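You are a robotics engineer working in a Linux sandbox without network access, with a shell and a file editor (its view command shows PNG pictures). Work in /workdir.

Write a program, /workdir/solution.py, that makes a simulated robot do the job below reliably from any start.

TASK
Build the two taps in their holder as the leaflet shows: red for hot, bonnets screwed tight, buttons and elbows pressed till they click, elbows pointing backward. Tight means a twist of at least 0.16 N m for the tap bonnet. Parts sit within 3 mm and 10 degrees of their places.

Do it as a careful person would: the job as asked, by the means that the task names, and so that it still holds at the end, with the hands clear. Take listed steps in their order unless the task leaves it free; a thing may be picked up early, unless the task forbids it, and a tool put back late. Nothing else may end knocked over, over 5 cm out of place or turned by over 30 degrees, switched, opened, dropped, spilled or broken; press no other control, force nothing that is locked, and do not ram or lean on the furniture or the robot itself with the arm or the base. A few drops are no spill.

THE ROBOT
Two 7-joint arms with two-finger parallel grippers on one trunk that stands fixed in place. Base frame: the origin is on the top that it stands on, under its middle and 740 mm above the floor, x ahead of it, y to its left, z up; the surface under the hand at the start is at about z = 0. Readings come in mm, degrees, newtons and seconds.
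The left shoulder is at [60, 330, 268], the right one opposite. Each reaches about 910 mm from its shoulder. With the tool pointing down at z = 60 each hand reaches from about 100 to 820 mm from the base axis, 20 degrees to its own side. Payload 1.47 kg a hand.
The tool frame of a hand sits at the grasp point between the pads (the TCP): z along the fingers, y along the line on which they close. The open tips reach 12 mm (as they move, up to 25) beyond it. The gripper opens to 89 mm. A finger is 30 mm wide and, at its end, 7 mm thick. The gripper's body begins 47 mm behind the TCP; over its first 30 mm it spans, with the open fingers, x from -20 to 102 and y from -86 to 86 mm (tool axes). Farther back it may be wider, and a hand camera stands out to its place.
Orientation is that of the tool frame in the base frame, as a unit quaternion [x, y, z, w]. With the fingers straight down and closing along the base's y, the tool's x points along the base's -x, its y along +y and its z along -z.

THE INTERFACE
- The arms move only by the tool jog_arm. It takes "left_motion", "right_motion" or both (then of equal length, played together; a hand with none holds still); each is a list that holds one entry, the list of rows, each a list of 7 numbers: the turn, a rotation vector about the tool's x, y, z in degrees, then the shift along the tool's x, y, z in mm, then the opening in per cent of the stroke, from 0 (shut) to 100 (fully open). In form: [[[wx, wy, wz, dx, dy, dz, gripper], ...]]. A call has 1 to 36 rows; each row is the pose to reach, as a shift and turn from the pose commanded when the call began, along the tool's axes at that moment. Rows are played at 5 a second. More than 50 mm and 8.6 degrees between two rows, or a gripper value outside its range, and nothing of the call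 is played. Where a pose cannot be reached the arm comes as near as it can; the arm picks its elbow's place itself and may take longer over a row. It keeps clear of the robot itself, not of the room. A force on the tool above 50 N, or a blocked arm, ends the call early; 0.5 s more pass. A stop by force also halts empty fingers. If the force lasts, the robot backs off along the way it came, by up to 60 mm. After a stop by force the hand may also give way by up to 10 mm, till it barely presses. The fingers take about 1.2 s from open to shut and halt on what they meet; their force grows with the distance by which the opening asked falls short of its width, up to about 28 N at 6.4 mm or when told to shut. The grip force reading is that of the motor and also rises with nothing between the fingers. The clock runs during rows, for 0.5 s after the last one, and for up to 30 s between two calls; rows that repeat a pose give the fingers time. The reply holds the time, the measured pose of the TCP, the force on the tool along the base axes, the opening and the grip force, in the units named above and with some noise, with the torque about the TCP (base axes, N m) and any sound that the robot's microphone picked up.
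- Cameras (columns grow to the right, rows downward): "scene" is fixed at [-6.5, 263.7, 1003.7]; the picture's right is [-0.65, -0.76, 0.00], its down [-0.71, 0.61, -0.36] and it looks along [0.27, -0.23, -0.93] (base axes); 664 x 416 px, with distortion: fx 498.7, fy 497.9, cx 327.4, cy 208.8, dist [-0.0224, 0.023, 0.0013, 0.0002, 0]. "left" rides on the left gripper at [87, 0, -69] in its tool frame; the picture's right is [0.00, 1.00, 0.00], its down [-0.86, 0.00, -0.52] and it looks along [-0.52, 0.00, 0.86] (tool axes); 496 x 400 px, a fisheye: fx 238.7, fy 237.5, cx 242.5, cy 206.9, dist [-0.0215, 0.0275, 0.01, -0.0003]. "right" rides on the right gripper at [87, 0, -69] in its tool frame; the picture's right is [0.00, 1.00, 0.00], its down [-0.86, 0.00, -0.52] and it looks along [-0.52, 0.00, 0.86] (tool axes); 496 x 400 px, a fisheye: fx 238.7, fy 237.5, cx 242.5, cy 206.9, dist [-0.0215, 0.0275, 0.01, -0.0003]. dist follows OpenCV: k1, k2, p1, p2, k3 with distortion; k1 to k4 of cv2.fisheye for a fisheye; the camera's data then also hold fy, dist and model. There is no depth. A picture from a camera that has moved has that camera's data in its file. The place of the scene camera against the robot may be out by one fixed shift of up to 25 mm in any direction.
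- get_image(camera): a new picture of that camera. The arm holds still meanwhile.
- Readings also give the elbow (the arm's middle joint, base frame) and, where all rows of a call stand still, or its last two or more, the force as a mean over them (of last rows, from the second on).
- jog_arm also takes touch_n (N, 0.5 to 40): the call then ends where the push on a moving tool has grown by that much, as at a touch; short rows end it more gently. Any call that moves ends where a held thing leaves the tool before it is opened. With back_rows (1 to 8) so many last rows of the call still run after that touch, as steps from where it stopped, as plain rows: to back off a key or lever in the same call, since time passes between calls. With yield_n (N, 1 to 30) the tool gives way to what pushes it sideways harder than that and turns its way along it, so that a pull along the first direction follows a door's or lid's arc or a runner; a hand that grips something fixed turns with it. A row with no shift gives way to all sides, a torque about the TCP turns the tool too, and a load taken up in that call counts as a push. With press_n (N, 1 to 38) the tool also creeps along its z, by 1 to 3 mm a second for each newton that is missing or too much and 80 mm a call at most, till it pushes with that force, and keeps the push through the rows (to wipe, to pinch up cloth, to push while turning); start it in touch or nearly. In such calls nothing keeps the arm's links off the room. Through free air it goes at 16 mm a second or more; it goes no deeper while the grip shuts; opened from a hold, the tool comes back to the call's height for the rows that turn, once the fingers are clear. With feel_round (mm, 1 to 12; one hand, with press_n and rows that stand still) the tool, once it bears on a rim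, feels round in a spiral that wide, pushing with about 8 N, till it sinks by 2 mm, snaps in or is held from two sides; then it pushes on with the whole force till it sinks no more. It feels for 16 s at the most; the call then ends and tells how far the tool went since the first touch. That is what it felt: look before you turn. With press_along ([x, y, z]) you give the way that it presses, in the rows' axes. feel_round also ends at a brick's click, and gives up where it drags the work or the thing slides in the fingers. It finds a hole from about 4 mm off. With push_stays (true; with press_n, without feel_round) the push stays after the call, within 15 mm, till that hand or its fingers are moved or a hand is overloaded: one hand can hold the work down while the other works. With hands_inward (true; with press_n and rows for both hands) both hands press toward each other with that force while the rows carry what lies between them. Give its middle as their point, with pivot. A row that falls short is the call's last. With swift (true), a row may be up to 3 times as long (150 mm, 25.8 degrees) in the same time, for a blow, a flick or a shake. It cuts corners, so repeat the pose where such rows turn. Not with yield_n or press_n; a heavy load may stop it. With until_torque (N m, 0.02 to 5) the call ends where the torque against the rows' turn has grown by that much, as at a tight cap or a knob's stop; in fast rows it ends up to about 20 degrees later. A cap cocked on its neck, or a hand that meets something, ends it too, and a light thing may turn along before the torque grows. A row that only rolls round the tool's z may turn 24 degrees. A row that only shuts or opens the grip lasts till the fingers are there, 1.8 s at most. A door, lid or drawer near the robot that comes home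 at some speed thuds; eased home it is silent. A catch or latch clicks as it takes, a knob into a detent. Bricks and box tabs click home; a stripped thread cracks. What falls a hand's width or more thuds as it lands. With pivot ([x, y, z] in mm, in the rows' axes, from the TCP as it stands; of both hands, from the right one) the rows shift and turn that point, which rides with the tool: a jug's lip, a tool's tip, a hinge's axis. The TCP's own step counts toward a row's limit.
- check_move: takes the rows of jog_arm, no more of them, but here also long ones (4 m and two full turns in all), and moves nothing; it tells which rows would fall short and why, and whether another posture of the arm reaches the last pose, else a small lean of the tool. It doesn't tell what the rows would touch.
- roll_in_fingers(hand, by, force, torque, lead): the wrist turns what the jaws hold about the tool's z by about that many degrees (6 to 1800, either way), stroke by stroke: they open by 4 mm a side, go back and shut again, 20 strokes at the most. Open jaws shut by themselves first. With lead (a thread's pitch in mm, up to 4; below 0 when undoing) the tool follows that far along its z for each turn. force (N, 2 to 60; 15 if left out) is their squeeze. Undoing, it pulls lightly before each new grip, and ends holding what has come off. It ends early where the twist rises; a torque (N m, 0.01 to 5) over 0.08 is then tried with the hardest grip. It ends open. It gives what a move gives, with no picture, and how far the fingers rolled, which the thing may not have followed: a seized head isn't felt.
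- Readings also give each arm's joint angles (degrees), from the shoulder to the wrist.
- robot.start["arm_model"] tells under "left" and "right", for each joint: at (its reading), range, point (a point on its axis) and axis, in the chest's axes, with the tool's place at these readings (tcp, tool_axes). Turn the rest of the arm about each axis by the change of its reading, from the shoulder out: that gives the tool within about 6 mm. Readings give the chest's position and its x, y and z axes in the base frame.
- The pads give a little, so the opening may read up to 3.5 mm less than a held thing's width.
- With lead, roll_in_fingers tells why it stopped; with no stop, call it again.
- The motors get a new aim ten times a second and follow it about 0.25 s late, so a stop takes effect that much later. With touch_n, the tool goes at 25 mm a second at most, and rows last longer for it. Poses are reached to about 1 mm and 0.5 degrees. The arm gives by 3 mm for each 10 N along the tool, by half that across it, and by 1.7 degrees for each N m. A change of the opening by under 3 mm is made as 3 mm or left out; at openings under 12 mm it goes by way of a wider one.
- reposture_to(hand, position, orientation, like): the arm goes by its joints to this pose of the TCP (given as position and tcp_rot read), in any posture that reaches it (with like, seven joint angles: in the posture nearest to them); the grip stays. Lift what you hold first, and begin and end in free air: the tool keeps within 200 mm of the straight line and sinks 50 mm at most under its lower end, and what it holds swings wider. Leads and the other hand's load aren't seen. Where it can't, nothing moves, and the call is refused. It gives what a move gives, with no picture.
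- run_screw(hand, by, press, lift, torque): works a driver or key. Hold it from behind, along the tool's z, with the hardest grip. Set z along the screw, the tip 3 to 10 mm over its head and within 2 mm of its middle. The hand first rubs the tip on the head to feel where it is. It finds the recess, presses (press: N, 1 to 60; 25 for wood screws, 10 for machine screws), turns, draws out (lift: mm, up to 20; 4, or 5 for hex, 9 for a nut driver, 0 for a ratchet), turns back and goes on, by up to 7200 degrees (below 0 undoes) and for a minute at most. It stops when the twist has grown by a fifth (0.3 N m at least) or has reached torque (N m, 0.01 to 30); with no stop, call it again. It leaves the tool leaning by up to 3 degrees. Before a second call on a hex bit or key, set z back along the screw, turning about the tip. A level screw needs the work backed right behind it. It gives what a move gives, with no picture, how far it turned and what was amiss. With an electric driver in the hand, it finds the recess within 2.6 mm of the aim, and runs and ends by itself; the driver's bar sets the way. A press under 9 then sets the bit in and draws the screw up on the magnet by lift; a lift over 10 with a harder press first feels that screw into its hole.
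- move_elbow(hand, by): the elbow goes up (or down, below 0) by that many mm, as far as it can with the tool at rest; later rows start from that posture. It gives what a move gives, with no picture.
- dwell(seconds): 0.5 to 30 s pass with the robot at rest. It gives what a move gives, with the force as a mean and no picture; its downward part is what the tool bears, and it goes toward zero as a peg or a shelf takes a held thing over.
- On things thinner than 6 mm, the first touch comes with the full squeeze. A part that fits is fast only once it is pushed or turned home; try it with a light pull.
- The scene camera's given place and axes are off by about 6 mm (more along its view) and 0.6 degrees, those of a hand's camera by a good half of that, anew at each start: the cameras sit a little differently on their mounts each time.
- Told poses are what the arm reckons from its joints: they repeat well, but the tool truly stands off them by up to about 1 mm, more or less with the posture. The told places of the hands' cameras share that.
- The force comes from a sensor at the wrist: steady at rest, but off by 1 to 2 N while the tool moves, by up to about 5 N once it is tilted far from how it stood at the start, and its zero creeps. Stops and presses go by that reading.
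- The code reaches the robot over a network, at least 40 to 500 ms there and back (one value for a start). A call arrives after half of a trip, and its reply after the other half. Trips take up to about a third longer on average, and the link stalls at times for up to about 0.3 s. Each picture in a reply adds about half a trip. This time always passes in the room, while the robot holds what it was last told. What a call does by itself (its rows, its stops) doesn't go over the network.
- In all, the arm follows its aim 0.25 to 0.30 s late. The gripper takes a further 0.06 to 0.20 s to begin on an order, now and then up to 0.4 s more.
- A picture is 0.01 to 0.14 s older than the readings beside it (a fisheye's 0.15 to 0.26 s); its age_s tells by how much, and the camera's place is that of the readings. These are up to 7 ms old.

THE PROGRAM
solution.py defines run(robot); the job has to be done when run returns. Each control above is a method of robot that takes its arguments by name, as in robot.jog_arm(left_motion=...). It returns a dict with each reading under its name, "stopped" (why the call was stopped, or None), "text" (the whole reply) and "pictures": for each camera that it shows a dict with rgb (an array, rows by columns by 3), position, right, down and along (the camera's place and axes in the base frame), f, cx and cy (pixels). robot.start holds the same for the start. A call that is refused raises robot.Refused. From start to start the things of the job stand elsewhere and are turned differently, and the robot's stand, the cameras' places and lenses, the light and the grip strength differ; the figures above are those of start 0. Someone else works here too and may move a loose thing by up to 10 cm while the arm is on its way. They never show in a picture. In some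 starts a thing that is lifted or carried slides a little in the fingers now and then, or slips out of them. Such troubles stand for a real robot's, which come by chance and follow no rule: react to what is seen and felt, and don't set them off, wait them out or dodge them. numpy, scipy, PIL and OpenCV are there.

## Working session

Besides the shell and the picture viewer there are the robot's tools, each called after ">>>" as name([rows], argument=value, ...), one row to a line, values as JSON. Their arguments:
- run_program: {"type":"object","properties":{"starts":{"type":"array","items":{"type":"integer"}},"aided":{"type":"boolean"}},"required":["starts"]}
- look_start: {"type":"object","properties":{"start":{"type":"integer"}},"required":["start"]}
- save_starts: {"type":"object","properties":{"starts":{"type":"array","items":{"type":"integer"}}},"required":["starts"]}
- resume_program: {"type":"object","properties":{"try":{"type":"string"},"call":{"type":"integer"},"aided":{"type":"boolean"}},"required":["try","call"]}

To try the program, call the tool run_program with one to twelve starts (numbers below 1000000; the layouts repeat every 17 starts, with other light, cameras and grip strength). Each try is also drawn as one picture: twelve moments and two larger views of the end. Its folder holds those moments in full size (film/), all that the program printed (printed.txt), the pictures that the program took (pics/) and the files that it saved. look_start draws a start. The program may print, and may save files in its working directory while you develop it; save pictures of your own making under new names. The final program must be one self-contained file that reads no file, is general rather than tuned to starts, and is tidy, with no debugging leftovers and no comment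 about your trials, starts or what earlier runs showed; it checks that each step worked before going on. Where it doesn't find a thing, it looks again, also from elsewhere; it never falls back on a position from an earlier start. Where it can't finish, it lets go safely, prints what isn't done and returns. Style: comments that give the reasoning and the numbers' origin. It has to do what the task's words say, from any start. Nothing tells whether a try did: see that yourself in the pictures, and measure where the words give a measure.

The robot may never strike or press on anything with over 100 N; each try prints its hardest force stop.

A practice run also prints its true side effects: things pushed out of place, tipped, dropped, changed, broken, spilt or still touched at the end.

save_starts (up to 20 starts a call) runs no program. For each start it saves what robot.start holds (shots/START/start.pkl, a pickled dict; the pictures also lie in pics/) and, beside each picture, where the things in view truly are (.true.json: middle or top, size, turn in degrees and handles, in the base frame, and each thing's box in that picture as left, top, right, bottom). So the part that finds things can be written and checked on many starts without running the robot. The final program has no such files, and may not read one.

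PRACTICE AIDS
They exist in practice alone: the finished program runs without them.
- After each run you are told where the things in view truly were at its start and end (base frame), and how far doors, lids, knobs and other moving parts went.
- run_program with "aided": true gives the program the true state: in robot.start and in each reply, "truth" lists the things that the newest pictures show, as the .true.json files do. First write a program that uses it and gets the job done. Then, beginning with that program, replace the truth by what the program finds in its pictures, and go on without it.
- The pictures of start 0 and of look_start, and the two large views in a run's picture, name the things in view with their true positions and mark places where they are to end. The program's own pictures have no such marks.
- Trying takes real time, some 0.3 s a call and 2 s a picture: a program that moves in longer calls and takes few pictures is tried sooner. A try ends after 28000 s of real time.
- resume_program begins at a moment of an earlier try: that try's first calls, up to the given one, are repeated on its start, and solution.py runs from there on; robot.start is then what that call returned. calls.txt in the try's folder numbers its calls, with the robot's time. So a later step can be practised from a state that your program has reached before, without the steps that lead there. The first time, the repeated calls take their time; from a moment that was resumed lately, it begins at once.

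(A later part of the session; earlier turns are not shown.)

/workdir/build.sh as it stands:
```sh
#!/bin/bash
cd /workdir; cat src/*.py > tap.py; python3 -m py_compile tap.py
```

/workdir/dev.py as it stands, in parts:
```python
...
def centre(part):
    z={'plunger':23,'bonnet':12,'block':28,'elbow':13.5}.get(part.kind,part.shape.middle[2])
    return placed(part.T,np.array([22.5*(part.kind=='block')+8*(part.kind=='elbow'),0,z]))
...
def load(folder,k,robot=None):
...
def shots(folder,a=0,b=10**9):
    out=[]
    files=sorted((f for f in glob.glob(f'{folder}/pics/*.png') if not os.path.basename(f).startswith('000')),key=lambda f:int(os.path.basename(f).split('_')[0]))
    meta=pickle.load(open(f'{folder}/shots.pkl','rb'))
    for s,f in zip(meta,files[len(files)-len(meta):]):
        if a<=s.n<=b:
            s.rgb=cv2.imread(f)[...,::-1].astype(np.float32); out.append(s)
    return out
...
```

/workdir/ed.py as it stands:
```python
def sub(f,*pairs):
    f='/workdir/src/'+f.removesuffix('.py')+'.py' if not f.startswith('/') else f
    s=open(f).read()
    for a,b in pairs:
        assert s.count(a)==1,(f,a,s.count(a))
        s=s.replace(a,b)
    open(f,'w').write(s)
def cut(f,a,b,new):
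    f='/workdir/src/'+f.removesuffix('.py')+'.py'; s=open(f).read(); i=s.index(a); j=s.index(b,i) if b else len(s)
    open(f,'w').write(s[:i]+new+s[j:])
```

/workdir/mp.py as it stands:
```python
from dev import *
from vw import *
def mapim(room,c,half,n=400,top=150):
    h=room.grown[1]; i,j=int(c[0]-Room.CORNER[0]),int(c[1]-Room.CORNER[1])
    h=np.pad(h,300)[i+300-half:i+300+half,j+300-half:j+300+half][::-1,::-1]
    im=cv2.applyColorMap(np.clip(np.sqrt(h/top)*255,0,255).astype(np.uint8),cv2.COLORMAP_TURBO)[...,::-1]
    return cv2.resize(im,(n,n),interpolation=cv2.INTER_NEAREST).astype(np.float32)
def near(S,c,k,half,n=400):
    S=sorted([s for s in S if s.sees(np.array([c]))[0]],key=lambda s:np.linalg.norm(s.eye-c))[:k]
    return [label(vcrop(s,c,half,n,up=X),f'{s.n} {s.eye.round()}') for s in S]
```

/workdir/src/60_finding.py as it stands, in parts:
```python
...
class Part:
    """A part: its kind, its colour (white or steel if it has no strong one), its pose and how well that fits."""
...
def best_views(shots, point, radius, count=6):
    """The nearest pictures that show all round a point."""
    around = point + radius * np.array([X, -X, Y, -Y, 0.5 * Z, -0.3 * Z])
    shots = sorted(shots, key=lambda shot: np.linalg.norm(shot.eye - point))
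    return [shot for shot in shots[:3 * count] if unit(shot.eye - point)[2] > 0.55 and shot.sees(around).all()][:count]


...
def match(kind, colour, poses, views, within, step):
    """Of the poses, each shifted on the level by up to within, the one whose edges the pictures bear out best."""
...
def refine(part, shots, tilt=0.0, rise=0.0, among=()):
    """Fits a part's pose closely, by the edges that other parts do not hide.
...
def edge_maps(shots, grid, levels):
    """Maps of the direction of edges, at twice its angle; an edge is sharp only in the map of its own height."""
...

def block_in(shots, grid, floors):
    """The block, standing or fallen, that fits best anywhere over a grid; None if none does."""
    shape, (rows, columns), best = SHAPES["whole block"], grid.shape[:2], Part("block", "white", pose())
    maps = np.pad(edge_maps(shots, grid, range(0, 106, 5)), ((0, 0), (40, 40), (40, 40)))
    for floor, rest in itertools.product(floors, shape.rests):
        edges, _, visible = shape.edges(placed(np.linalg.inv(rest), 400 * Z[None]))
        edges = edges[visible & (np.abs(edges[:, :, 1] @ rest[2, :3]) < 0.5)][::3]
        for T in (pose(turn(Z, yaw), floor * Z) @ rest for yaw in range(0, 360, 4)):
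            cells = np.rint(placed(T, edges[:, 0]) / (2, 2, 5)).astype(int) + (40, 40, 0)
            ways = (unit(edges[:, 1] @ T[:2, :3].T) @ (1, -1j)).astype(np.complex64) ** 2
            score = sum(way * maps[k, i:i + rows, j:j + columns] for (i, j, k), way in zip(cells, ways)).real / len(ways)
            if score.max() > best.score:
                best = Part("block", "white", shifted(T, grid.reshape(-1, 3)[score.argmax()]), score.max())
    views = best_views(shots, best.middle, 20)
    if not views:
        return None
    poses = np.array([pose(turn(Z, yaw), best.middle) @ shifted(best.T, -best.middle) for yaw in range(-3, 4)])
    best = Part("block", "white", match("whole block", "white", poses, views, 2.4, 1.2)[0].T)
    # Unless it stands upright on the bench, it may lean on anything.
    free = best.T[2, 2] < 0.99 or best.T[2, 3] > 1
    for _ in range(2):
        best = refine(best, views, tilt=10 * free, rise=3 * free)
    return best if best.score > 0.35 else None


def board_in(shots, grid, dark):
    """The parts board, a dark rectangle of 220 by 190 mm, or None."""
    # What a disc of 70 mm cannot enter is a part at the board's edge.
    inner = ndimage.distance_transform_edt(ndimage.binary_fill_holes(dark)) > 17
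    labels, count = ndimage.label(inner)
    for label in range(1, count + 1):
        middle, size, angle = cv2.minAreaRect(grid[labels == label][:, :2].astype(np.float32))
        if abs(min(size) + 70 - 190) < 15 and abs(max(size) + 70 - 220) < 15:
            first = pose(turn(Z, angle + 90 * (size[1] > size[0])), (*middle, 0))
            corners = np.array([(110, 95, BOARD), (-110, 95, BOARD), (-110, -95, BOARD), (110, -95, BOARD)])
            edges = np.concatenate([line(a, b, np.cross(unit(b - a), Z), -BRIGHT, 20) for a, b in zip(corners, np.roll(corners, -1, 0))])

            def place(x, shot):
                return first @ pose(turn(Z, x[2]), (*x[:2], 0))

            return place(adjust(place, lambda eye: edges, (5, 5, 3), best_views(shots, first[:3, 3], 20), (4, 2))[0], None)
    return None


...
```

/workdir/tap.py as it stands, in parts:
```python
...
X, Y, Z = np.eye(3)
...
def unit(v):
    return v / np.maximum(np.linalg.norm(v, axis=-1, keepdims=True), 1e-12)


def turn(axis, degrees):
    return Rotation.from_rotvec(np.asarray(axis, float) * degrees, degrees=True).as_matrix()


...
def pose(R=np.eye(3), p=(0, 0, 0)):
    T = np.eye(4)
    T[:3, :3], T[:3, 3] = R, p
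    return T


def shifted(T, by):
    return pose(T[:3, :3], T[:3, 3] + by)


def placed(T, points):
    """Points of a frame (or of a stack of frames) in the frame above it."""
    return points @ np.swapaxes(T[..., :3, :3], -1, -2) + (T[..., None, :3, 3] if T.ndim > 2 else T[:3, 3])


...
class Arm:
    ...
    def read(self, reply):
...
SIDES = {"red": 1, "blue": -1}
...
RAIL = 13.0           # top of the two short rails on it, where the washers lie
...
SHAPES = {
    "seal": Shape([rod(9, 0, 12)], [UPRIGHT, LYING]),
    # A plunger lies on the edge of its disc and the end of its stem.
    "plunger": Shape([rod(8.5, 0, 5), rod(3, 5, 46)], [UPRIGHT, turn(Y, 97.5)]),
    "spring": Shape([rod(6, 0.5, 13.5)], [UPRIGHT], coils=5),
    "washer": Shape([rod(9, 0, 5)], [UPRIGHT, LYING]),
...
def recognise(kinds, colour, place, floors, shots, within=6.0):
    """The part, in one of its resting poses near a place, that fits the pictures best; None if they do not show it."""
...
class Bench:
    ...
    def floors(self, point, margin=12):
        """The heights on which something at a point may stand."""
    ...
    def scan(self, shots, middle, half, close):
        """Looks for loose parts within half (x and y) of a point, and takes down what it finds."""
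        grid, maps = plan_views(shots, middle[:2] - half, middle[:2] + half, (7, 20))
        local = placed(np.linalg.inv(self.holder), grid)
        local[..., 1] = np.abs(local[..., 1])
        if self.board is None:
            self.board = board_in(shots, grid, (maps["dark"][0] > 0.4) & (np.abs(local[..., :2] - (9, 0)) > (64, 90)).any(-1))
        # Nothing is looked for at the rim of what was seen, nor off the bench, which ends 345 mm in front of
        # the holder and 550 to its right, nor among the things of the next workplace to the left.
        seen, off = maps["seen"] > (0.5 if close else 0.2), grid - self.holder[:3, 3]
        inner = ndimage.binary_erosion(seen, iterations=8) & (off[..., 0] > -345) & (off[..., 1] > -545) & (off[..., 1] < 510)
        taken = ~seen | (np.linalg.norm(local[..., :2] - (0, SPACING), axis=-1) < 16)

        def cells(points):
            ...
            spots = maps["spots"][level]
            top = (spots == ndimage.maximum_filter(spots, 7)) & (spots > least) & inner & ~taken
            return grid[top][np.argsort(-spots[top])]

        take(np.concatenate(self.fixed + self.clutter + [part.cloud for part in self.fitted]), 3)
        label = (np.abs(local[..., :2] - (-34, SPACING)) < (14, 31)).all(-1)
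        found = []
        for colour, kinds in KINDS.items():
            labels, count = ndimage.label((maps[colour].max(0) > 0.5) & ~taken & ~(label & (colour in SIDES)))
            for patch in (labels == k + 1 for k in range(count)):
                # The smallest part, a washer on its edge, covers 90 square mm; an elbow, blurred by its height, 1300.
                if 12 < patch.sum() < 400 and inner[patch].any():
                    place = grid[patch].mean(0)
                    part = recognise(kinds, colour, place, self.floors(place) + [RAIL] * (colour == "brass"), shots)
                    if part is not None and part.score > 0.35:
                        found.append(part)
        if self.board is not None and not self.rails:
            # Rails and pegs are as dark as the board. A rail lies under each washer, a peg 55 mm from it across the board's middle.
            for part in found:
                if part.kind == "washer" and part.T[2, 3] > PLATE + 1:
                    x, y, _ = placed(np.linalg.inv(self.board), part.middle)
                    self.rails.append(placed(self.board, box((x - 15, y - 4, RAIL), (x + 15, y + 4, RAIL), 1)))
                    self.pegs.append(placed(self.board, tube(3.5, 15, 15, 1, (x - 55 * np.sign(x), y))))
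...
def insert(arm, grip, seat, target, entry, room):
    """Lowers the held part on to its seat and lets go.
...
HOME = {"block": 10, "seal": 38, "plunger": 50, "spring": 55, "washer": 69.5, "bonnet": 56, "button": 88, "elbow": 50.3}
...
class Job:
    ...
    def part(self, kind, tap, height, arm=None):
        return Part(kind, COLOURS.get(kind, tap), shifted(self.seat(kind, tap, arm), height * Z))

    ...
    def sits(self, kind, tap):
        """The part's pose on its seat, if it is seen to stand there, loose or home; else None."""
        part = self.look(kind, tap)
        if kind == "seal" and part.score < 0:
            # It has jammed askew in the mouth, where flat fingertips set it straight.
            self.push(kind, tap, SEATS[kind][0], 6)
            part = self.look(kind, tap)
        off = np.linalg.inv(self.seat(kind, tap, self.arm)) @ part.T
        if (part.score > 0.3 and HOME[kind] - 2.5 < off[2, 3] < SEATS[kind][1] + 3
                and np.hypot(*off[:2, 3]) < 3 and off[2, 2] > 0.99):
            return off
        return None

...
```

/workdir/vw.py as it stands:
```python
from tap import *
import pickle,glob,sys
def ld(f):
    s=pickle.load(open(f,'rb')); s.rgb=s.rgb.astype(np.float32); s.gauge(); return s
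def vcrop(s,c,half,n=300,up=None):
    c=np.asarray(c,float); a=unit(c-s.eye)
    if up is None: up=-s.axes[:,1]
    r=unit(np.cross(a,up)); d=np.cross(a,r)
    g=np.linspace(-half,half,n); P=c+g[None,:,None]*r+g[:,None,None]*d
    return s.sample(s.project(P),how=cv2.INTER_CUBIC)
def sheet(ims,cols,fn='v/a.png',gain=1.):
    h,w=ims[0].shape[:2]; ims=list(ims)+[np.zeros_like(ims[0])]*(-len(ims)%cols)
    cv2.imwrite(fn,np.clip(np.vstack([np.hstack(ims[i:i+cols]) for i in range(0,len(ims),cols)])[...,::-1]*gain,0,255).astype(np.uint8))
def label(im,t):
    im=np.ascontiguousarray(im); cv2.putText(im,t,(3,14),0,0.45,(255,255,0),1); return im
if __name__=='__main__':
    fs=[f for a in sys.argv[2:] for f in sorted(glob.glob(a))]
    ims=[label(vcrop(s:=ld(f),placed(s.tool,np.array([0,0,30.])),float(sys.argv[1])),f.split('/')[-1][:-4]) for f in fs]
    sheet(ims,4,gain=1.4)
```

```bash
cd /workdir; cat src/65_grasp.py src/75_handling.py
```

```text
# ---------------------------------------------------------------- choosing a grip

# The stretch of its axis on which the pads take a part, and its width there. The block goes by its web.
GRIPS = {"block": (26, 42, 8), "seal": (0.5, 11.5, 18), "plunger": (8, 45, 6), "spring": (0, 14, 13), "washer": (0, 5, 18),
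         "bonnet": (2, 22, 34.5), "button": (0.5, 13.5, 24), "elbow": (0.5, 13, 21)}
# Heights of a part's lower end over the holder's foot: where it enters or is entered, where it comes to rest
# by its weight, and the highest at which it is guided well enough to be let go.
SEATS = {"block": (26, 10, 12), "seal": (66, 38, 61.5), "plunger": (66, 50, 58), "spring": (96, 55, 84),
         "washer": (96, 69.5, 84), "bonnet": (77, 64, 66.5), "button": (96, 89, 91), "elbow": (60, 51.5, 56)}
TWO_ENDED = ("seal", "spring", "washer")   # these go in either way up


class Grip:
    """A way to hold a part: its pose in the tool frame, its width there and the opening that the fingers need round it."""

    def __init__(self, part, held, width, spare, worth):
        self.part, self.held, self.worth = part, held, worth
        self.width, self.open = width, width + spare

    @property
    def pick(self):
        return self.tool_for(self.part.T)

    def tool_for(self, T):
        """Where the tool stands when the part has the pose, or the poses, T."""
        return T @ np.linalg.inv(self.held)


def leaning(T):
    return np.degrees(np.arccos(np.clip(-T[..., 2, 2], -1, 1)))


def pad_spots(width):
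    """Places on the pads, and a little beyond their edges, where the middle of a grip may lie."""
    return np.array([(x, 0, reach(width) - z) for x in np.arange(-18, 18.1, 1) for z in np.arange(-6, 15.1, 0.5)])


def finger_headrooms(fingers, R, origin, spots, room):
    """Headrooms of the fingers with the origin on each spot. Raising the hand only adds to them, so few need looking up."""
    level, shifts = unit(np.cross(R[:, 1], Z)), -spots @ R.T
    used, which = np.unique(np.rint(shifts @ level), return_inverse=True)
    return room.headrooms(fingers @ R.T + origin + used[:, None, None] * level)[which] + shifts[:, 2:]


def finger_room(fingers, R, origin, spots, room):
    """From 0 to 2, how much room the fingers have beside and under them; far below 0 where it is too little."""
    rooms = finger_headrooms(fingers, R, origin, spots, room)
    margin = room.widest(rooms, 1.2)
    return np.where(margin >= 2, np.minimum(margin, 8) / 8 + np.minimum(rooms[:, 1], 3) / 3, -np.inf)


def in_the_way(cloud, spots, width, spare):
    """For each spot, whether something of the part, given about the grip's middle, stands out where the fingers come."""
    wide = cloud[(np.abs(cloud[:, 1]) > width / 2 + 1) & (np.abs(cloud[:, 1]) < width / 2 + spare / 2 + 15)]
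    wide = np.unique(np.rint(wide * (1, 0, 1)), axis=0) + spots[:, None]
    return ((np.abs(wide[..., 0]) < PAD + 2) & (wide[..., 2] < reach(width) + 2)).any(1)


def best_spots(worth, spots, spare):
    """The best spot. In a tight place the pads' corners are offered too, which put the hand off to either side."""
    sides = (-1, 0, 1) if spare < 10 else (0,)
    return [k for k in {np.argmax(np.where(worth > 0, worth + 0.12 * side * spots[:, 0], -np.inf)) for side in sides} if worth[k] > 0]


def grips(part, seat, room, leans, spare):
    """Ways to hold a part that leave the fingers room both where it lies and at its seat.

    The fingers close square to the part's axis, from any side and with any lean. A lying part is
    taken by a corner of the pads and goes in with the hand leaning the other way. With no seat,
    the part is only to be moved on the bench.
    """
    low, high, width = GRIPS[part.kind]
    _, rest, highest = SEATS[part.kind]
    tip, middle, grid = reach(width), (low + high) / 2 * Z, pad_spots(width)
    fingers, shut = finger_points(width, width + spare), finger_points(width)
    stretch = np.arange(low + 0.125, high, 0.25) - middle[2]
    # The fingers close on the level, unless the block has tipped: its web has two faces only.
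    yaws, roll = ((90, -90), 0.6) if part.kind == "block" else (heading(part.T[2, :3]) + np.arange(0, 360, 15), 0.2)
    found = []
    for lean in leans:
        axes = [R for R in (tool_axes(yaw, lean) for yaw in yaws)
                if leaning(part.T[:3, :3] @ R) < 62 and abs(part.T[2, :3] @ R[:, 1]) < roll]
        if not axes:
            continue
        on_pad = grid[:, None] + stretch[:, None] * axes[0][2]
        overlap = 0.25 * ((np.abs(on_pad[..., 0]) < PAD - 0.5) & (on_pad[..., 2] < tip)).sum(1)
        hold = 3 * np.minimum(overlap / min(high - low - 1, 14), 1) ** 0.5 - np.abs(grid[:, 0]) / 30
        # How low the part gets at its seat before the fingers meet something, from the best side.
        lowest = rest if seat is None else np.min([
            0.5 - finger_headrooms(shut, seat[:3, :3] @ tool_axes(yaw, lean), seat[:3, 3] + middle, grid, room)[:, 0]
            for yaw in range(0, 360, 45)], 0)
        hold -= 0.7 * np.clip((lowest - rest) / (highest - rest), 0, 1) ** 6
        good = (overlap >= min(3.9, 0.55 * (high - low))) & (lowest <= highest)
        spots, hold = grid[good], hold[good]
        for R in axes if good.any() else ():
            blocked = in_the_way((part.shape.cloud - middle) @ R, spots, width, spare)
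            worth = hold + finger_room(fingers, part.T[:3, :3] @ R, placed(part.T, middle), spots, room) - 9 * blocked
            slant = (leaning(part.T[:3, :3] @ R) if seat is None else abs(lean)) / 90
            found += [Grip(part, pose(R.T, spots[k] - middle @ R), width, spare, worth[k] - slant - slant ** 2)
                      for k in best_spots(worth, spots, spare)]
    return found


def outer_grips(part, room, spare):
    """More ways to hold a part just to move it: by the outermost points of it or of one piece, wherever those face each other."""
    found, pieces, yaws = [], part.shape.pieces, heading(part.T[:3, 2]) + np.arange(0, 360, 15)
    if part.kind == "block":
        # It goes by the collar of a post, the fingers closing along the web.
        pieces, yaws = pieces[2::4], heading(part.T[:3, 1]) + np.array([90, -90])
    elif len(pieces) > 1:
        pieces = [part.shape.cloud, *pieces]
    for piece, yaw in itertools.product(pieces, yaws):
        cloud, closing = placed(part.T, piece), tool_axes(yaw)[:, 1]
        along = cloud @ closing
        width, sides = np.ptp(along), [cloud[np.abs(along - end) < 1.2] for end in (along.min(), along.max())]
        middle = (sides[0].mean(0) + sides[1].mean(0)) / 2
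        # The pads' friction is 0.4; the line from contact to contact stays within that.
        if width > 60 or unit(sides[1].mean(0) - middle) @ closing < 0.955:
            continue
        spots, fingers = pad_spots(width), finger_points(width, width + spare)
        for lean in range(-30, 61, 10):
            R = tool_axes(yaw, lean)
            on_pad = [(side[::len(side) // 40 + 1] - middle) @ R + spots[:, None] for side in sides]
            share = np.min([((np.abs(side[..., 0]) < PAD - 1) & (side[..., 2] < reach(width) - 1)).mean(1) for side in on_pad], 0)
            share *= ~in_the_way((part.cloud - middle) @ R, spots, width, spare)
            worth = np.where(share > 0.35, 2.5 * share ** 0.5 + finger_room(fingers, R, middle, spots, room), 0)
            for k in best_spots(worth, spots, spare):
                held = np.linalg.inv(pose(R, middle - R @ spots[k])) @ part.T
                found.append(Grip(part, held, width, spare, worth[k] - abs(lean) / 90 - (lean / 90) ** 2))
    return found


def merits(arm, poses, width, room):
    """For tool poses: a merit for the hand's room and the arm's posture, and the posture. Cramped ones are a last resort."""
    margin = room.elbowroom(placed(poses, hand_points(width)), 4)
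    q, merit = np.zeros((len(poses), 7)), np.full(len(poses), -np.inf)
    fits = margin >= 3
    if fits.any():
        # The hand also has to get there, from behind and from above.
        off = standing_off(poses[fits])
        q[fits], merit[fits] = arm.postures(poses[fits], room, off, pose(p=50 * Z) @ off)
    return np.where(merit > CRAMPED, merit + np.minimum(margin, 25) / 25 - (merit < 0) * (2 - 8 * merit.clip(-1)), -np.inf), q


def release_heights(grip, seats, room):
    """For each way of turning the part on its seat, the lowest that it gets before the fingers meet something."""
    tools = grip.tool_for(seats)
    fingers = np.r_[finger_points(grip.width, grip.open), finger_points(grip.open) - STANDOFF / 2 * Z]
    return np.maximum(SEATS[grip.part.kind][1], 0.5 - room.headroom(placed(tools, fingers), 1))


def best_seating(arm, grip, seat, room, q_from, slack=0.0):
    """The best turn of the held part on its seat, as (worth, the part's pose when it is let go); None if there is none."""
    kind = grip.part.kind
    _, rest, highest = SEATS[kind]
    spins = np.array([0] if kind == "block" else range(-180, 180, 15))
    seats = np.array([seat @ pose(turn(Z, spin)) for spin in spins])
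    heights = release_heights(grip, seats, room)
    seats[:, 2, 3] += heights
    seats, spins, heights = (array[heights <= highest + slack] for array in (seats, spins, heights))
    if not len(seats):
        return None
    merit, q = merits(arm, grip.tool_for(seats), grip.open, room)
    # An elbow that is set on askew has to be turned afterwards.
    worth = merit - (heights - rest) / (highest - rest) - np.abs(q[:, 6] - q_from[6]) / 400 - (kind == "elbow") * (spins != 0) * 0.7
    return (worth.max(), seats[worth.argmax()]) if np.isfinite(worth.max()) else None


def picks(part, seat, arms, bench, like=None):
    """Lists of ways to pick a part up, as (worth, arm, grip, posture), the best first.

    A grip straight along the part's axis is the surest, so those come first; last come ways in which the
    fingers open less. With like, the hand's turn stays near that one.
    """
    room, whole, ways_up = bench.room(without=part), bench.room(), [part]
    if part.kind in TWO_ENDED and part.T[2, 2] < 0.7:
        ways_up.append(part.end_for_end())
    leans = range(-150, 151, 10) if seat is None else range(-90, 91, 10)
    for leans, spare in (((0,), 14), (leans, 14), (leans, 8)):
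        ways, choices = [grip for way_up in ways_up for grip in grips(way_up, seat, room, leans, spare)], []
        if seat is None and len(leans) > 1:
            ways += outer_grips(part, room, spare)
        for width in {round(grip.open) for grip in ways}:
            alike = [grip for grip in ways if round(grip.open) == width]
            poses = np.array([grip.pick for grip in alike])
            clear = whole.elbowroom(placed(standing_off(poses), np.r_[finger_points(width), hand_points(width)]), 2) >= 1
            for arm in arms:
                merit, q = merits(arm, poses, width, room)
                merit -= np.linalg.norm(poses[:, :2, 3] - arm.foot[:2], axis=1) / 1000 + 0.5 * (spare < 10)
                if like is not None:
                    merit -= np.linalg.norm(rotvec(like.T @ poses[:, :3, :3]), axis=1) / 200
                choices += [(grip.worth + merit[k], arm, grip, q[k]) for k, grip in enumerate(alike) if clear[k] and np.isfinite(merit[k])]
        yield sorted(choices, key=lambda choice: -choice[0])


class Plan:
    """Which arm takes a part, how, and to which pose on the bench if it cannot go straight to its seat."""

    def __init__(self, worth=-np.inf, arm=None, grip=None, stop=None):
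        self.worth, self.arm, self.grip, self.stop = worth, arm, grip, stop


def direct(part, seat, arms, bench, like=None):
    """The best way to take a part straight to its seat. An easy one is worth about 8, a bare one 3."""
    room, best = bench.room(without=part), Plan()
    for choices, enough in zip(picks(part, seat, arms, bench, like), (6.5, 4.5, 0)):
        tried = set()
        for worth, arm, grip, q in choices:
            # For a round part the seat looks the same from each side, so one grip of each lean tells for all.
            sort = arm.side, round(grip.held[0, 2], 1), 0 if part.shape.round else round(grip.held[1, 0], 1)
            if sort not in tried and worth + 2 > best.worth:
                tried.add(sort)
                seating = best_seating(arm, grip, seat, room, q)
                if seating and worth + seating[0] > best.worth:
                    best = Plan(worth + seating[0], arm, grip)
        if best.worth > enough:
            break
    return best


def on_bench(grip, R):
    """The held part's pose when the tool, turned as R, brings it down over the origin, and how far it has left to fall."""
    T = pose(R) @ grip.held
    cloud = placed(T, grip.part.shape.cloud)
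    fall = max(cloud[:, 2].min() - (finger_points(grip.width, grip.open) @ R[2]).min() + 1, 0)
    return shifted(T, -np.r_[cloud.mean(0)[:2], cloud[:, 2].min() - fall]), fall


def relay(part, seat, arms, bench, like=None):
    """The best way to move a part to a clearing, turned so that it can be taken to its seat from there.

    A part that stands on its head is laid on its side by swinging the hand from one lean to the other.
    The block cannot go in from its side: it is swung on to its chambers and then upright, or, with no room
    for a swing, first moved and turned as it lies.
    """
    room, best, choices = bench.room(without=part), Plan(), []
    fallen = part.kind == "block" and part.T[2, 2] < 0.7
    swings = (90, -90, 0) if fallen else (90, -90) if part.T[2, 2] < -0.7 and part.kind not in TWO_ENDED else (0,)
    for (worth, arm, grip, _), swing in itertools.product(itertools.chain(*picks(part, None, arms, bench, like)), swings):
        R = turn(Z, 90 * (fallen and swing == 0)) @ grip.pick[:3, :3] @ turn(Y, swing)
        T, fall = on_bench(grip, R)
        if fallen:
            worth -= 3 if swing == 0 else 0 if max(T[2, 0], T[2, 2]) > 0.95 else np.inf
        if leaning(R) < 62 and fall < 16:
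            choices.append((worth - fall / 10, arm, grip, T, fall))
    choices = sorted(choices, key=lambda choice: -choice[0])[:30]
    for place in bench.clearings(room)[:4] if choices else ():
        for yaw in range(0, 360, 45):
            shift = pose(turn(Z, yaw), place)
            poses = shift @ np.array([grip.tool_for(T) for _, _, grip, T, _ in choices])
            merit = {arm: merits(arm, poses, 40, room)[0] for arm in {choice[1] for choice in choices}}
            first, arm, grip, T, fall = max(((worth + merit[arm][k] - abs(wrap(yaw)) / 400, arm, *rest)
                                             for k, (worth, arm, *rest) in enumerate(choices)), key=lambda choice: choice[0])
            if first > best.worth:
                moved = Part(part.kind, part.colour, shifted(shift @ T, -fall * Z))
                second = first if fallen and T[2, 2] < 0.7 else direct(moved, seat, arms, bench).worth
                # The worse of the two moves counts most.
                worth = 0.8 * min(first, second) + 0.2 * max(first, second)
                if worth > best.worth:
                    best = Plan(worth, arm, grip, shift @ T)
        if best.worth > 5.5:
            break
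    return best


def plan(part, seat, arms, bench, like=None):
    """The straight way, unless it is poor and a stop on the way is plainly better."""
    best = direct(part, seat, arms, bench, like)
    if best.worth < 4.5:
        other = relay(part, seat, arms, bench, like)
        best = other if other.worth > best.worth + 1 else best
    return best


# ---------------------------------------------------------------- handling a part

TOUCH = 4.0   # N; the force reading is off by up to 2 N while the tool moves

# How far apart the tries lie when a part does not go in: about the play that it has there.
PLAY = {"block": 0.7, "seal": 0.8, "plunger": 1.5, "spring": 2.0, "washer": 1.0, "bonnet": 0.9, "button": 0.8, "elbow": 0.6}
# The aim itself, then two rings round it.
TRIES = np.array([np.zeros(3)] + [turn(Z, bearing) @ X * far for far, bearings in (
    (1, (0, 180, 60, 240, 120, 300)), (1.9, (30, 210, 90, 270, 150, 330)), (2.7, (0, 180, 60, 240, 120, 300))) for bearing in bearings])


def holds(arm, grip):
    """Whether the opening is the part's width; pads and rubber give, so it may read up to 3.5 mm less."""
    return arm.opening == 0 and -3.5 < arm.width - grip.width < 2


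def let_go(arm, grip):
    arm.fingers(grip.open)
    arm.move(standing_off(arm.aim), step=10)


def still_there(arm, part):
    """Whether one more picture bears out a part's place; someone may have moved it meanwhile."""
    seen = refine(part, [arm.look()])
    return seen.score > 0.4 * part.score and np.linalg.norm(seen.middle - part.middle) < (4 if part.shape.coils else 2.5)


def pick(arm, grip):
    """Takes a part that the open fingers stand off from."""
    part = grip.part
    stop = arm.move(grip.pick, step=4, touch_n=TOUCH + 1)
    miss = (np.linalg.inv(grip.pick) @ arm.pose)[:3, 3]
    # Close to its own foot the robot ends a move early; the part may still lie between the pads.
    if stop and np.linalg.norm(miss * (1, 2, 1)) > (7 if stop == "fell short" else 2.5):
        arm.move(standing_off(grip.pick), step=10)
        arm.barred.append(grip.pick)
        raise Trouble(f"the fingers did not get to the {part.kind}")
    if stop and stop != "fell short":
        arm.move(shifted(arm.aim, 1.2 * Z))
    arm.fingers(0)
    if not holds(arm, grip):
        width = arm.width
        let_go(arm, grip)
        arm.barred.append(grip.pick)
        raise Trouble(f"the fingers shut to {width:.1f} mm, which is not the {part.kind}")
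    # The fingers centre and square the part between them; along the pads it stays where it was.
    off = np.linalg.inv(arm.pose) @ grip.pick
    grip.held = pose(turn(Y, rotvec(off[:3, :3])[1]), off[:3, 3] * (1, 0, 1)) @ grip.held


def carry(arm, grip, T, room):
    """Takes the held part to a pose in free air."""
    arm.travel(grip.tool_for(T), room, 0.0, placed(grip.held, grip.part.shape.cloud[::7]))
    if not holds(arm, grip):
        raise Trouble(f"the {grip.part.kind} slipped out")


def has_slid(arm, grip):
    """Looks at the held part and, if it has slid in the fingers, corrects the grip.

    One picture gives no depth, so the part is taken to have slid the way its weight pulls.
    """
    shot, part = arm.look(), grip.part
    start, closing = arm.pose @ grip.held, arm.pose[:3, 1]
    down = unit(closing * closing[2] - Z)
    still, slid = (match(part.kind, part.colour, np.array([shifted(start, slide * down) for slide in slides]), [shot], 0, 1)[0]
                   for slides in (np.arange(-2, 2.1, 0.5), np.arange(2, 12, 0.5)))
    rough = slid if slid.score > still.score + 0.1 else still
    x, agree = np.array([(rough.T - start)[:3, 3] @ down, 0]), rough.score
    if not part.shape.coils:
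        finer, agree = adjust(lambda x, _: shifted(rough.T, x[0] * down + x[1] * closing), rough.edges, (3, 0.5), [shot], (3, 2))
        x += finer
    slid = agree > 0.4 and x[0] > 1.8
    if slid:
        grip.held = np.linalg.inv(arm.pose) @ shifted(start, x[0] * down)
    return slid


def put_down(arm, grip, T, room):
    """Sets the held part down on the bench, in a pose that it can rest in."""
    carry(arm, grip, shifted(T, 15 * Z), room)
    if arm.move(grip.tool_for(shifted(T, 0.3 * Z)), step=2, touch_n=TOUCH):
        arm.move(shifted(arm.aim, 1.2 * Z))
    let_go(arm, grip)


def insert(arm, grip, seat, target, entry, room):
    """Lowers the held part on to its seat and lets go.

    seat is the place on the map, target the same as this arm has measured it, and entry the place of
    the stem's loose top, which the part has to find first.
    """
    kind = grip.part.kind
    mouth, rest, highest = SEATS[kind]
    for _ in range(3):
        seating = best_seating(arm, grip, seat, room, arm.q, slack=1.5)
        if seating is None:
            raise Trouble(f"the {kind} does not fit in as it is held")
        goal = target @ np.linalg.inv(seat) @ seating[1]
        lowest, off = goal[2, 3] - target[2, 3], (entry - target[:3, 3]) * (1, 1, 0)

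        def at(height, aside):
            return grip.tool_for(shifted(goal, (height - lowest) * Z + aside))

        carry(arm, grip, shifted(goal, (max(mouth, 96 * (kind == "bonnet")) + 15 - lowest) * Z + off), room)
        if not has_slid(arm, grip):
            break
    for aside in TRIES * PLAY[kind]:
        stop = arm.move(at(mouth + 3, off + aside), step=4, touch_n=TOUCH)
        stop = stop or arm.move(at(max(mouth - 4, lowest), off + aside), at(lowest, aside * (not off.any())), step=1.5, touch_n=TOUCH)
        if not holds(arm, grip):
            raise Trouble(f"the {kind} slipped out")
        height = (arm.pose @ grip.held)[2, 3] - target[2, 3]
        if not stop or height < highest + 1:
            if stop:
                arm.move(shifted(arm.aim, 1.2 * Z))
            let_go(arm, grip)
            return
        arm.move(shifted(arm.aim, max(mouth + 3 - height, 3) * Z), step=4)
    raise Trouble(f"the {kind} does not go in")


def upright(arms, points, yaws, spins, fingers, room):
    """The arm and the turn in which a hand, fingers down, can stand at a point and turn through the spins.

    points holds the place as each arm reckons it; the arm that is already out has the first call.
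    """
    options = []
    for arm in arms:
        for yaw in yaws:
            poses = np.array([pose(tool_axes(yaw + spin), points[arm]) for spin in spins])
            merit, q = merits(arm, poses, max(fingers), room)
            margin = room.elbowroom(placed(poses, finger_points(*fingers)), 1).min()
            if np.isfinite(merit).all() and np.abs(np.diff(q, axis=0)).max(initial=0) < 60:
                options.append((merit.min() + min(margin, 8) / 4 - arm.parked - abs(q[0, 6] - arm.q[6]) / 400, arm, yaw))
    if not options:
        raise Trouble("no hand can stand upright there")
    return max(options, key=lambda option: option[0])[1:]


def press(arm, touch, most, room):
    """Presses with the shut fingertips, which meet the part at the pose touch, till it clicks or bears a force."""
    arm.travel(shifted(touch, 15 * Z), room, 0.0)
    arm.wait()
    zero, heard = arm.force, len(arm.clicks)
    arm.move(shifted(touch, -2 * Z), step=1.5, touch_n=TOUCH)
    for _ in range(16):
        push = arm.force - zero
        if any(arm.clicks[heard:]) or push[2] > most:
            break
        # Under load the arm also gives sideways, by 0.15 mm a newton; left so, that would tip the block.
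        arm.move(shifted(arm.aim, np.r_[0.15 * push[:2], -1.3]))
    arm.move(shifted(arm.aim, 20 * Z), step=5)
```

```bash
cd /workdir; cp -r src src_bak10; cat > /tmp/e.py <<'EOF'
from ed import *
s=open('src/60_finding.py').read()
a=s.index('def block_in('); b=s.index('def board_in(')
new='''def block_in(shots, grid, floors):
    """The block, standing or fallen, that fits best anywhere over a grid; None if none does."""
    shape, corner = SHAPES["whole block"], grid[0, 0]
    maps = np.pad(edge_maps(shots, grid, range(0, 106, 5)), ((0, 0), (60, 60), (60, 60)))

    def hunt(T, moves, rows, columns):
        """The block, moved about its middle in each of the ways and then shifted over so many cells, that fits the maps best."""
        middle, best = placed(T, shape.middle), Part("block", "white", T)
        edges, _, visible = shape.edges(placed(np.linalg.inv(T), middle + 400 * Z[None]))
        edges = edges[visible & (np.abs(edges[:, :, 1] @ T[2, :3]) < 0.5)][::3]
        for T in [shifted(move @ shifted(T, -middle), middle) for move in moves]:
            cells = np.rint((placed(T, edges[:, 0]) - corner) / (2, 2, 5)).astype(int) + (60, 60, 0)
            ways = (unit(edges[:, 1] @ T[:2, :3].T) @ (1, -1j)).astype(np.complex64) ** 2
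            score = sum(way * maps[min(k, 21), i:i + rows, j:j + columns] for (i, j, k), way in zip(cells.clip(0), ways)).real / len(ways)
            if score.max() > best.score:
                best = Part("block", "white", shifted(T, 2 * np.r_[np.unravel_index(score.argmax(), score.shape), 0]), score.max())
        return best

    def closely(block, free):
        poses = np.array([pose(turn(Z, yaw), block.middle) @ shifted(block.T, -block.middle) for yaw in range(-3, 4)])
        block = Part("block", "white", match("whole block", "white", poses, views, 2.4, 1.2)[0].T)
        for _ in range(2):
            block = refine(block, views, tilt=10 * free, rise=3 * free)
        return block

    yaws = [pose(turn(Z, yaw)) for yaw in range(0, 360, 4)]
    rough = max((hunt(shifted(rest, corner + floor * Z), yaws, *grid.shape[:2]) for floor in floors for rest in shape.rests),
                key=lambda block: block.score)
    views = best_views(shots, rough.middle, 20)
    if not views:
        return None
    best = closely(rough, rough.T[2, 2] < 0.99 or rough.T[2, 3] > 1)
    if best.score < 0.6:
        # It may lean any way on the holder or on another part.
        moves = [pose(turn(np.array(angles), 1), (-14, -14, rise)) for rise in range(-15, 11, 5)
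                 for angles in itertools.product(range(-24, 25, 6), range(-30, 31, 6), range(-12, 13, 4))]
        best = max(best, closely(hunt(rough.T, moves, 15, 15), True), key=lambda block: block.score)
    return best if best.score > 0.35 else None


'''
open('src/60_finding.py','w').write(s[:a]+new+s[b:])
EOF
python /tmp/e.py 2>&1 || PYTHONPATH=. python /tmp/e.py; ./build.sh; cat > tb4.py <<'EOF'
from mp import *
import time,sys
C=[('048_start364',417,436,(311,30,0),200),('048_start364',552,565,(327,22,0),130),('048_start360',215,233,(310,30,0),200),('048_start360',234,248,(345,23,0),130),('048_start360',320,343,(276,43,0),200),('048_start360',344,358,(268,41,0),130),('048_start360',474,491,(268,41,0),130),('048_start360',892,906,(268,41,0),130),('048_start361',204,219,(271,80,0),130),('048_start364',221,236,(346,-90,0),130),('048_start364',272,289,(471,-24,0),130),
('044_start346',215,236,(297,-70,0),200),('044_start345',196,219,(428,-230,0),200),('044_start353',198,221,(158,-144,0),200),('044_start346',168,186,(500,170,0),130)]
ims=[]
for f,a,b,c,h in C[int(sys.argv[1]):int(sys.argv[2])]:
    S=shots('runs/'+f,a,b); c=np.array(c,float); t=time.time()
    grid=np.stack(np.meshgrid(*[np.arange(a-h,a+h,2.) for a in c[:2]],[0],indexing='ij'),-1)[:,:,0]
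    r=block_in(S,grid,(0,10,20)); print(f,a,round(time.time()-t),r and (centre(r),round(float(r.score),2),'tilt',np.degrees(np.arccos(r.T[2,2])).round(),r.T[2,:3].round(2).tolist()),flush=True)
EOF
python tb4.py 0 8 > /tmp/a.txt & python tb4.py 8 15 > /tmp/b.txt; wait; cat /tmp/a.txt /tmp/b.txt
```

```text
048_start364 417 8 (array([330.8,  21.3,  46.4]), 0.66, 'tilt', np.float64(19.0), [-0.33, -0.0, 0.94])
048_start364 552 5 (array([331. ,  21.5,  46.8]), 0.66, 'tilt', np.float64(20.0), [-0.34, 0.0, 0.94])
048_start360 215 8 (array([348.1,  14.3,  32. ]), 0.72, 'tilt', np.float64(7.0), [-0.0, -0.12, 0.99])
048_start360 234 4 (array([348.1,  14.3,  31.9]), 0.71, 'tilt', np.float64(6.0), [0.0, -0.11, 0.99])
048_start360 320 8 (array([273.7,  33.3,  43.8]), 0.7, 'tilt', np.float64(21.0), [0.19, 0.31, 0.93])
048_start360 344 5 (array([273.7,  33.2,  43.6]), 0.72, 'tilt', np.float64(22.0), [0.2, 0.31, 0.93])
048_start360 474 4 (array([273.8,  33.2,  43.9]), 0.72, 'tilt', np.float64(22.0), [0.2, 0.31, 0.93])
048_start360 892 5 (array([273.8,  33.1,  43.8]), 0.73, 'tilt', np.float64(21.0), [0.2, 0.31, 0.93])
048_start361 204 2 (array([282.2,  72.2,  37.7]), 0.63, 'tilt', np.float64(0.0), [0.0, 0.0, 1.0])
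048_start364 221 5 (array([356.5, -89.4,  32.9]), 0.68, 'tilt', np.float64(7.0), [-0.0, 0.12, 0.99])
048_start364 272 4 (array([461.1, -21.5,  22.9]), 0.54, 'tilt', np.float64(175.0), [-0.09, -0.01, -1.0])
044_start346 215 6 (array([307.7, -70.4,  56. ]), 0.61, 'tilt', np.float64(24.0), [0.41, -0.0, 0.91])
044_start345 196 7 (array([ 509.8, -189.9,   24.4]), 0.59, 'tilt', np.float64(178.0), [-0.03, 0.01, -1.0])
044_start353 198 7 (array([ 186.1, -232.1,   36.5]), 0.58, 'tilt', np.float64(85.0), [1.0, 0.0, 0.08])
044_start346 168 2 None
```

```bash
cd /workdir; cat > /tmp/e.py <<'EOF'
from ed import *
sub('80_job',('''        if (part.score > 0.3 and HOME''','''        # A block with only one peg in its socket still scores 0.35; with both it scores over 0.6.
        if (part.score > (0.5 if kind == "block" else 0.3) and HOME'''))
sub('60_finding',('''        local[..., 1] = np.abs(local[..., 1])
''','''        side = np.sign(local[..., 1])
        local[..., 1] *= side
'''),('''            labels, count = ndimage.label((maps[colour].max(0) > 0.5) & ~taken & ~(label & (colour in SIDES)))
''','''            own = label & (side == SIDES.get(colour))
            labels, count = ndimage.label((maps[colour].max(0) > 0.5) & ~taken & ~own)
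'''),('''                    place = grid[patch].mean(0)
                    part = recognise(kinds, colour, place, self.floors(place) + [RAIL] * (colour == "brass"), shots)
''','''                    # Of a part that lies on the label of its own colour, only an end shows.
                    place, within = grid[patch].mean(0), 18 if ndimage.binary_dilation(own)[patch].any() else 6
                    part = recognise(kinds, colour, place, self.floors(place) + [RAIL] * (colour == "brass"), shots, within)
'''))
EOF
PYTHONPATH=. python /tmp/e.py; ./build.sh; grep -n -A14 "DROP" runs/044_start343/log.txt | grep -v ELBOW | cut -c1-150 | tail -32; cat chk.py
```

```text
--
63: 476 DROP ('seal', 'red') [393.5  49.9  88.6]
64- 479 TROUBLE in travel dropped
65- 480  let go at [52.8 28.1 72.4] F [0.  0.  0.3] w 0.0
66- 498  inspect left seal [160.9 311.9   6. ] score 0.60 moved [ 0.1 -0.6 -0.2] true-est [-0.  -0.3  0.2] tilt 0/0
67- 513  inspect right seal [161.  311.3   5.8] score 0.72 moved [-1.  -0.9 -4. ] true-est [1.  0.6 4.1] tilt 0/12
68- 522    fell short left [  0.1   0.4 -27.3] at [177.5 327.8  51.5] [ -22.  -11.   -2.  167.   14.   65. -171.]
69- 523 TROUBLE in pick the fingers did not get to the seal
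70- 540  inspect left seal [160.  310.4   1.9] score 0.55 moved [0.5 0.6 4. ] true-est [0.5 0.  0.2] tilt 0/0
71- 563  inspect left seal [160.5 311.    5.8] score 0.50 moved [ 0.1 -0.3 -0.2] true-est [0.4 0.3 0.3] tilt 0/0
72- 571  picked left lean -30 w 3.3 width 16.9 grip at [ 7.9  0.  25.6]
73- 586  let go at [-117.5 -199.7    0.5] F [-0.3 -0.6  0.1] w 16.9
74- 589  put down [ 180.  -170.5    0. ]
75- 607  inspect left seal [ 180.  -170.5    6. ] score 0.47 moved [ 0.4 -0.  -0.2] true-est [-0.4  0.5  0.2] tilt 0/0
76- 615  picked left lean 10 w 3.3 width 16.9 grip at [ 0.5  0.  25.6]
77- 622  in hand False w 16.9 lean 10 true-est [-0.3 -0.4 -0.4] tilt 2/0
--
98: 787 DROP ('plunger', 'blue') [236.6  52.7  98.2]
99- 790 TROUBLE in travel dropped
100- 791  let go at [-27.4  -7.3  62.8] F [ 0.3  0.3 -0.1] w 0.0
101- 815  search [270.7  22.5  63.1] [('elbow', array([ 473., -272.,   10.])), ('elbow', array([ 405., -346.,   10.])), ('bonnet', array([ 363., -170.
102- 930  search None [('spring', array([ 355., -103.,    6.])), ('washer', array([375., 224.,  15.])), ('washer', array([375., 284.,  15.])), ('butto
103- 951  search [-30.1 165.1   0. ] [('spring', array([ 355., -103.,    6.])), ('washer', array([375., 224.,  15.])), ('washer', array([375., 284.,  
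104- 973  search [ -30.1 -164.9    0. ] [('spring', array([ 355., -103.,    6.])), ('washer', array([375., 224.,  15.])), ('washer', array([375., 284.
105- 973 TROUBLE in find it was not found
106-1088  search None [('washer', array([375., 224.,  15.])), ('washer', array([375., 284.,  15.])), ('button', array([369., 178.,   7.])), ('elbow', 
107-1109  search [-30.1 165.1   0. ] [('washer', array([375., 224.,  15.])), ('washer', array([375., 284.,  15.])), ('button', array([369., 178.,   7.
108-1131  search [ -30.1 -164.9    0. ] [('washer', array([375., 224.,  15.])), ('washer', array([375., 284.,  15.])), ('button', array([369., 178.,  
109-1131 TROUBLE in find it was not found
110-1248  search None [('washer', array([375., 224.,  15.])), ('washer', array([375., 284.,  15.])), ('button', array([369., 178.,   7.])), ('elbow', 
111-1269  search [-30.1 165.1   0. ] [('washer', array([375., 224.,  15.])), ('washer', array([375., 284.,  15.])), ('button', array([369., 178.,   7.
112-1291  search [ -30.1 -164.9    0. ] [('washer', array([375., 224.,  15.])), ('washer', array([375., 284.,  15.])), ('button', array([369., 178.,  
from dev import *
for run in sorted(glob.glob('runs/040_start*')+glob.glob('runs/037_start*')+glob.glob('runs/044_start*'))[int(sys.argv[1])::2]:
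    n,job=load(run,0); old=job.bench; S=shots(run,0,n)
    for s in S: A=job.arms[s.side=='right']; s.mount(A.mount); s.cast=A.cast
    S=[s for s in S if abs(s.tool[2,3]-210)<3 and s.tool[2,2]<-.999]
    b=Bench(job.arms); b.holder=old.holder; t=time.time(); b.chart(S)
    o=[p for p in old.loose if p.kind=='block']; new=[p for p in b.loose if p.kind=='block']
    print(run[-3:],round(float(o[0].score),2),[(float(round(np.linalg.norm(p.middle-o[0].middle),1)),round(np.linalg.norm(rotvec(p.T[:3,:3].T@o[0].T[:3,:3]))),round(float(p.score),2)) for p in new],len(old.loose),len(b.loose),f'{time.time()-t:.0f}s',flush=True)
```

```bash
cd /workdir; cat > /tmp/t.py <<'EOF'
import sys; sys.path.insert(0,'/workdir')
from mp import *
n,job=load('runs/044_start343',4); b=job.bench
S=shots('runs/044_start343',792,815); p=np.array([270.7,22.5,0])
b.scan(S,p,np.full(2,200),close=False)
print([(q.kind,q.colour,q.middle.round(),round(float(q.score),2)) for q in b.loose if np.linalg.norm(q.middle-p)<120])
sheet(near(S,p+10*Z,3,70,360),3)
EOF
python /tmp/t.py
```

```text
[]
```

View /workdir/v/a.png

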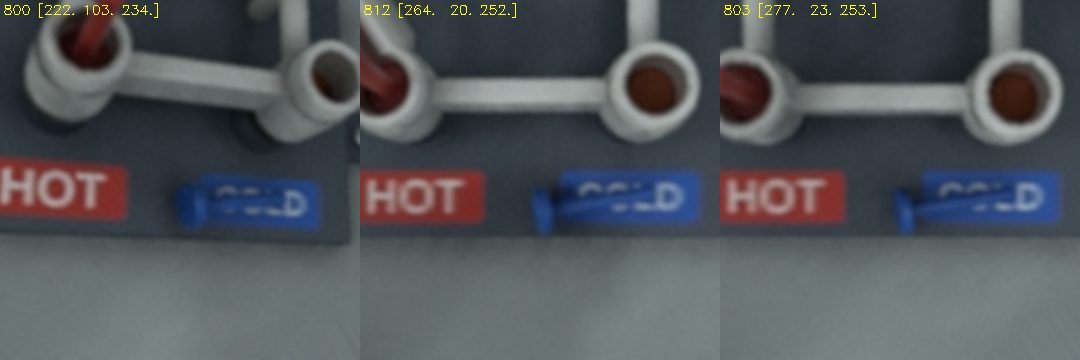

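```bash
cd /workdir; cat > /tmp/e.py <<'EOF'
from ed import *
sub('60_finding',('''                    # Of a part that lies on the label of its own colour, only an end shows.
                    place, within = grid[patch].mean(0), 18 if ndimage.binary_dilation(own)[patch].any() else 6
                    part = recognise(kinds, colour, place, self.floors(place) + [RAIL] * (colour == "brass"), shots, within)
''','''                    place = grid[patch].mean(0)
                    part = recognise(kinds, colour, place, self.floors(place) + [RAIL] * (colour == "brass"), shots)
'''),('''            own = label & (side == SIDES.get(colour))
            labels, count = ndimage.label((maps[colour].max(0) > 0.5) & ~taken & ~own)
''','''            labels, count = ndimage.label((maps[colour].max(0) > 0.5) & ~taken & ~(label & (side == SIDES.get(colour))))
'''))
EOF
PYTHONPATH=. python /tmp/e.py; ./build.sh; (timeout 500 python chk.py 0 > /tmp/a.txt 2>&1 & timeout 500 python chk.py 1 > /tmp/b.txt 2>&1; wait); cat /tmp/a.txt /tmp/b.txt; cat sol_dev.py
```

```text
204 0.5 [(0.6, 0, 0.69)] 15 15 47s
206 0.5 [(0.2, 0, 0.71)] 14 14 51s
208 0.54 [(0.1, 0, 0.72)] 14 14 65s
210 0.49 [(1.1, 1, 0.62)] 13 13 59s
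212 0.56 [(0.2, 0, 0.71)] 15 15 56s
214 0.5 [(0.5, 1, 0.69)] 14 14 60s
318 0.56 [(0.9, 0, 0.61)] 16 16 58s
329 0.61 [(0.4, 0, 0.76)] 13 13 64s
205 0.57 [(0.9, 1, 0.71)] 14 14 48s
207 0.6 [(1.1, 0, 0.74)] 15 15 51s
209 0.58 [(0.1, 0, 0.72)] 15 15 57s
211 0.5 [(3.0, 0, 0.64)] 14 14 63s
213 0.51 [(0.5, 0, 0.76)] 14 14 57s
215 0.53 [(0.6, 0, 0.72)] 14 14 58s
323 0.53 [(0.8, 0, 0.73)] 15 15 59s
331 0.58 [(0.4, 0, 0.68)] 15 15 60s
import sys
sys.path.insert(0,'/workdir')
from dev import run
```

```bash
cd /workdir; cp sol_dev.py solution.py
```

```text
(no output)
```

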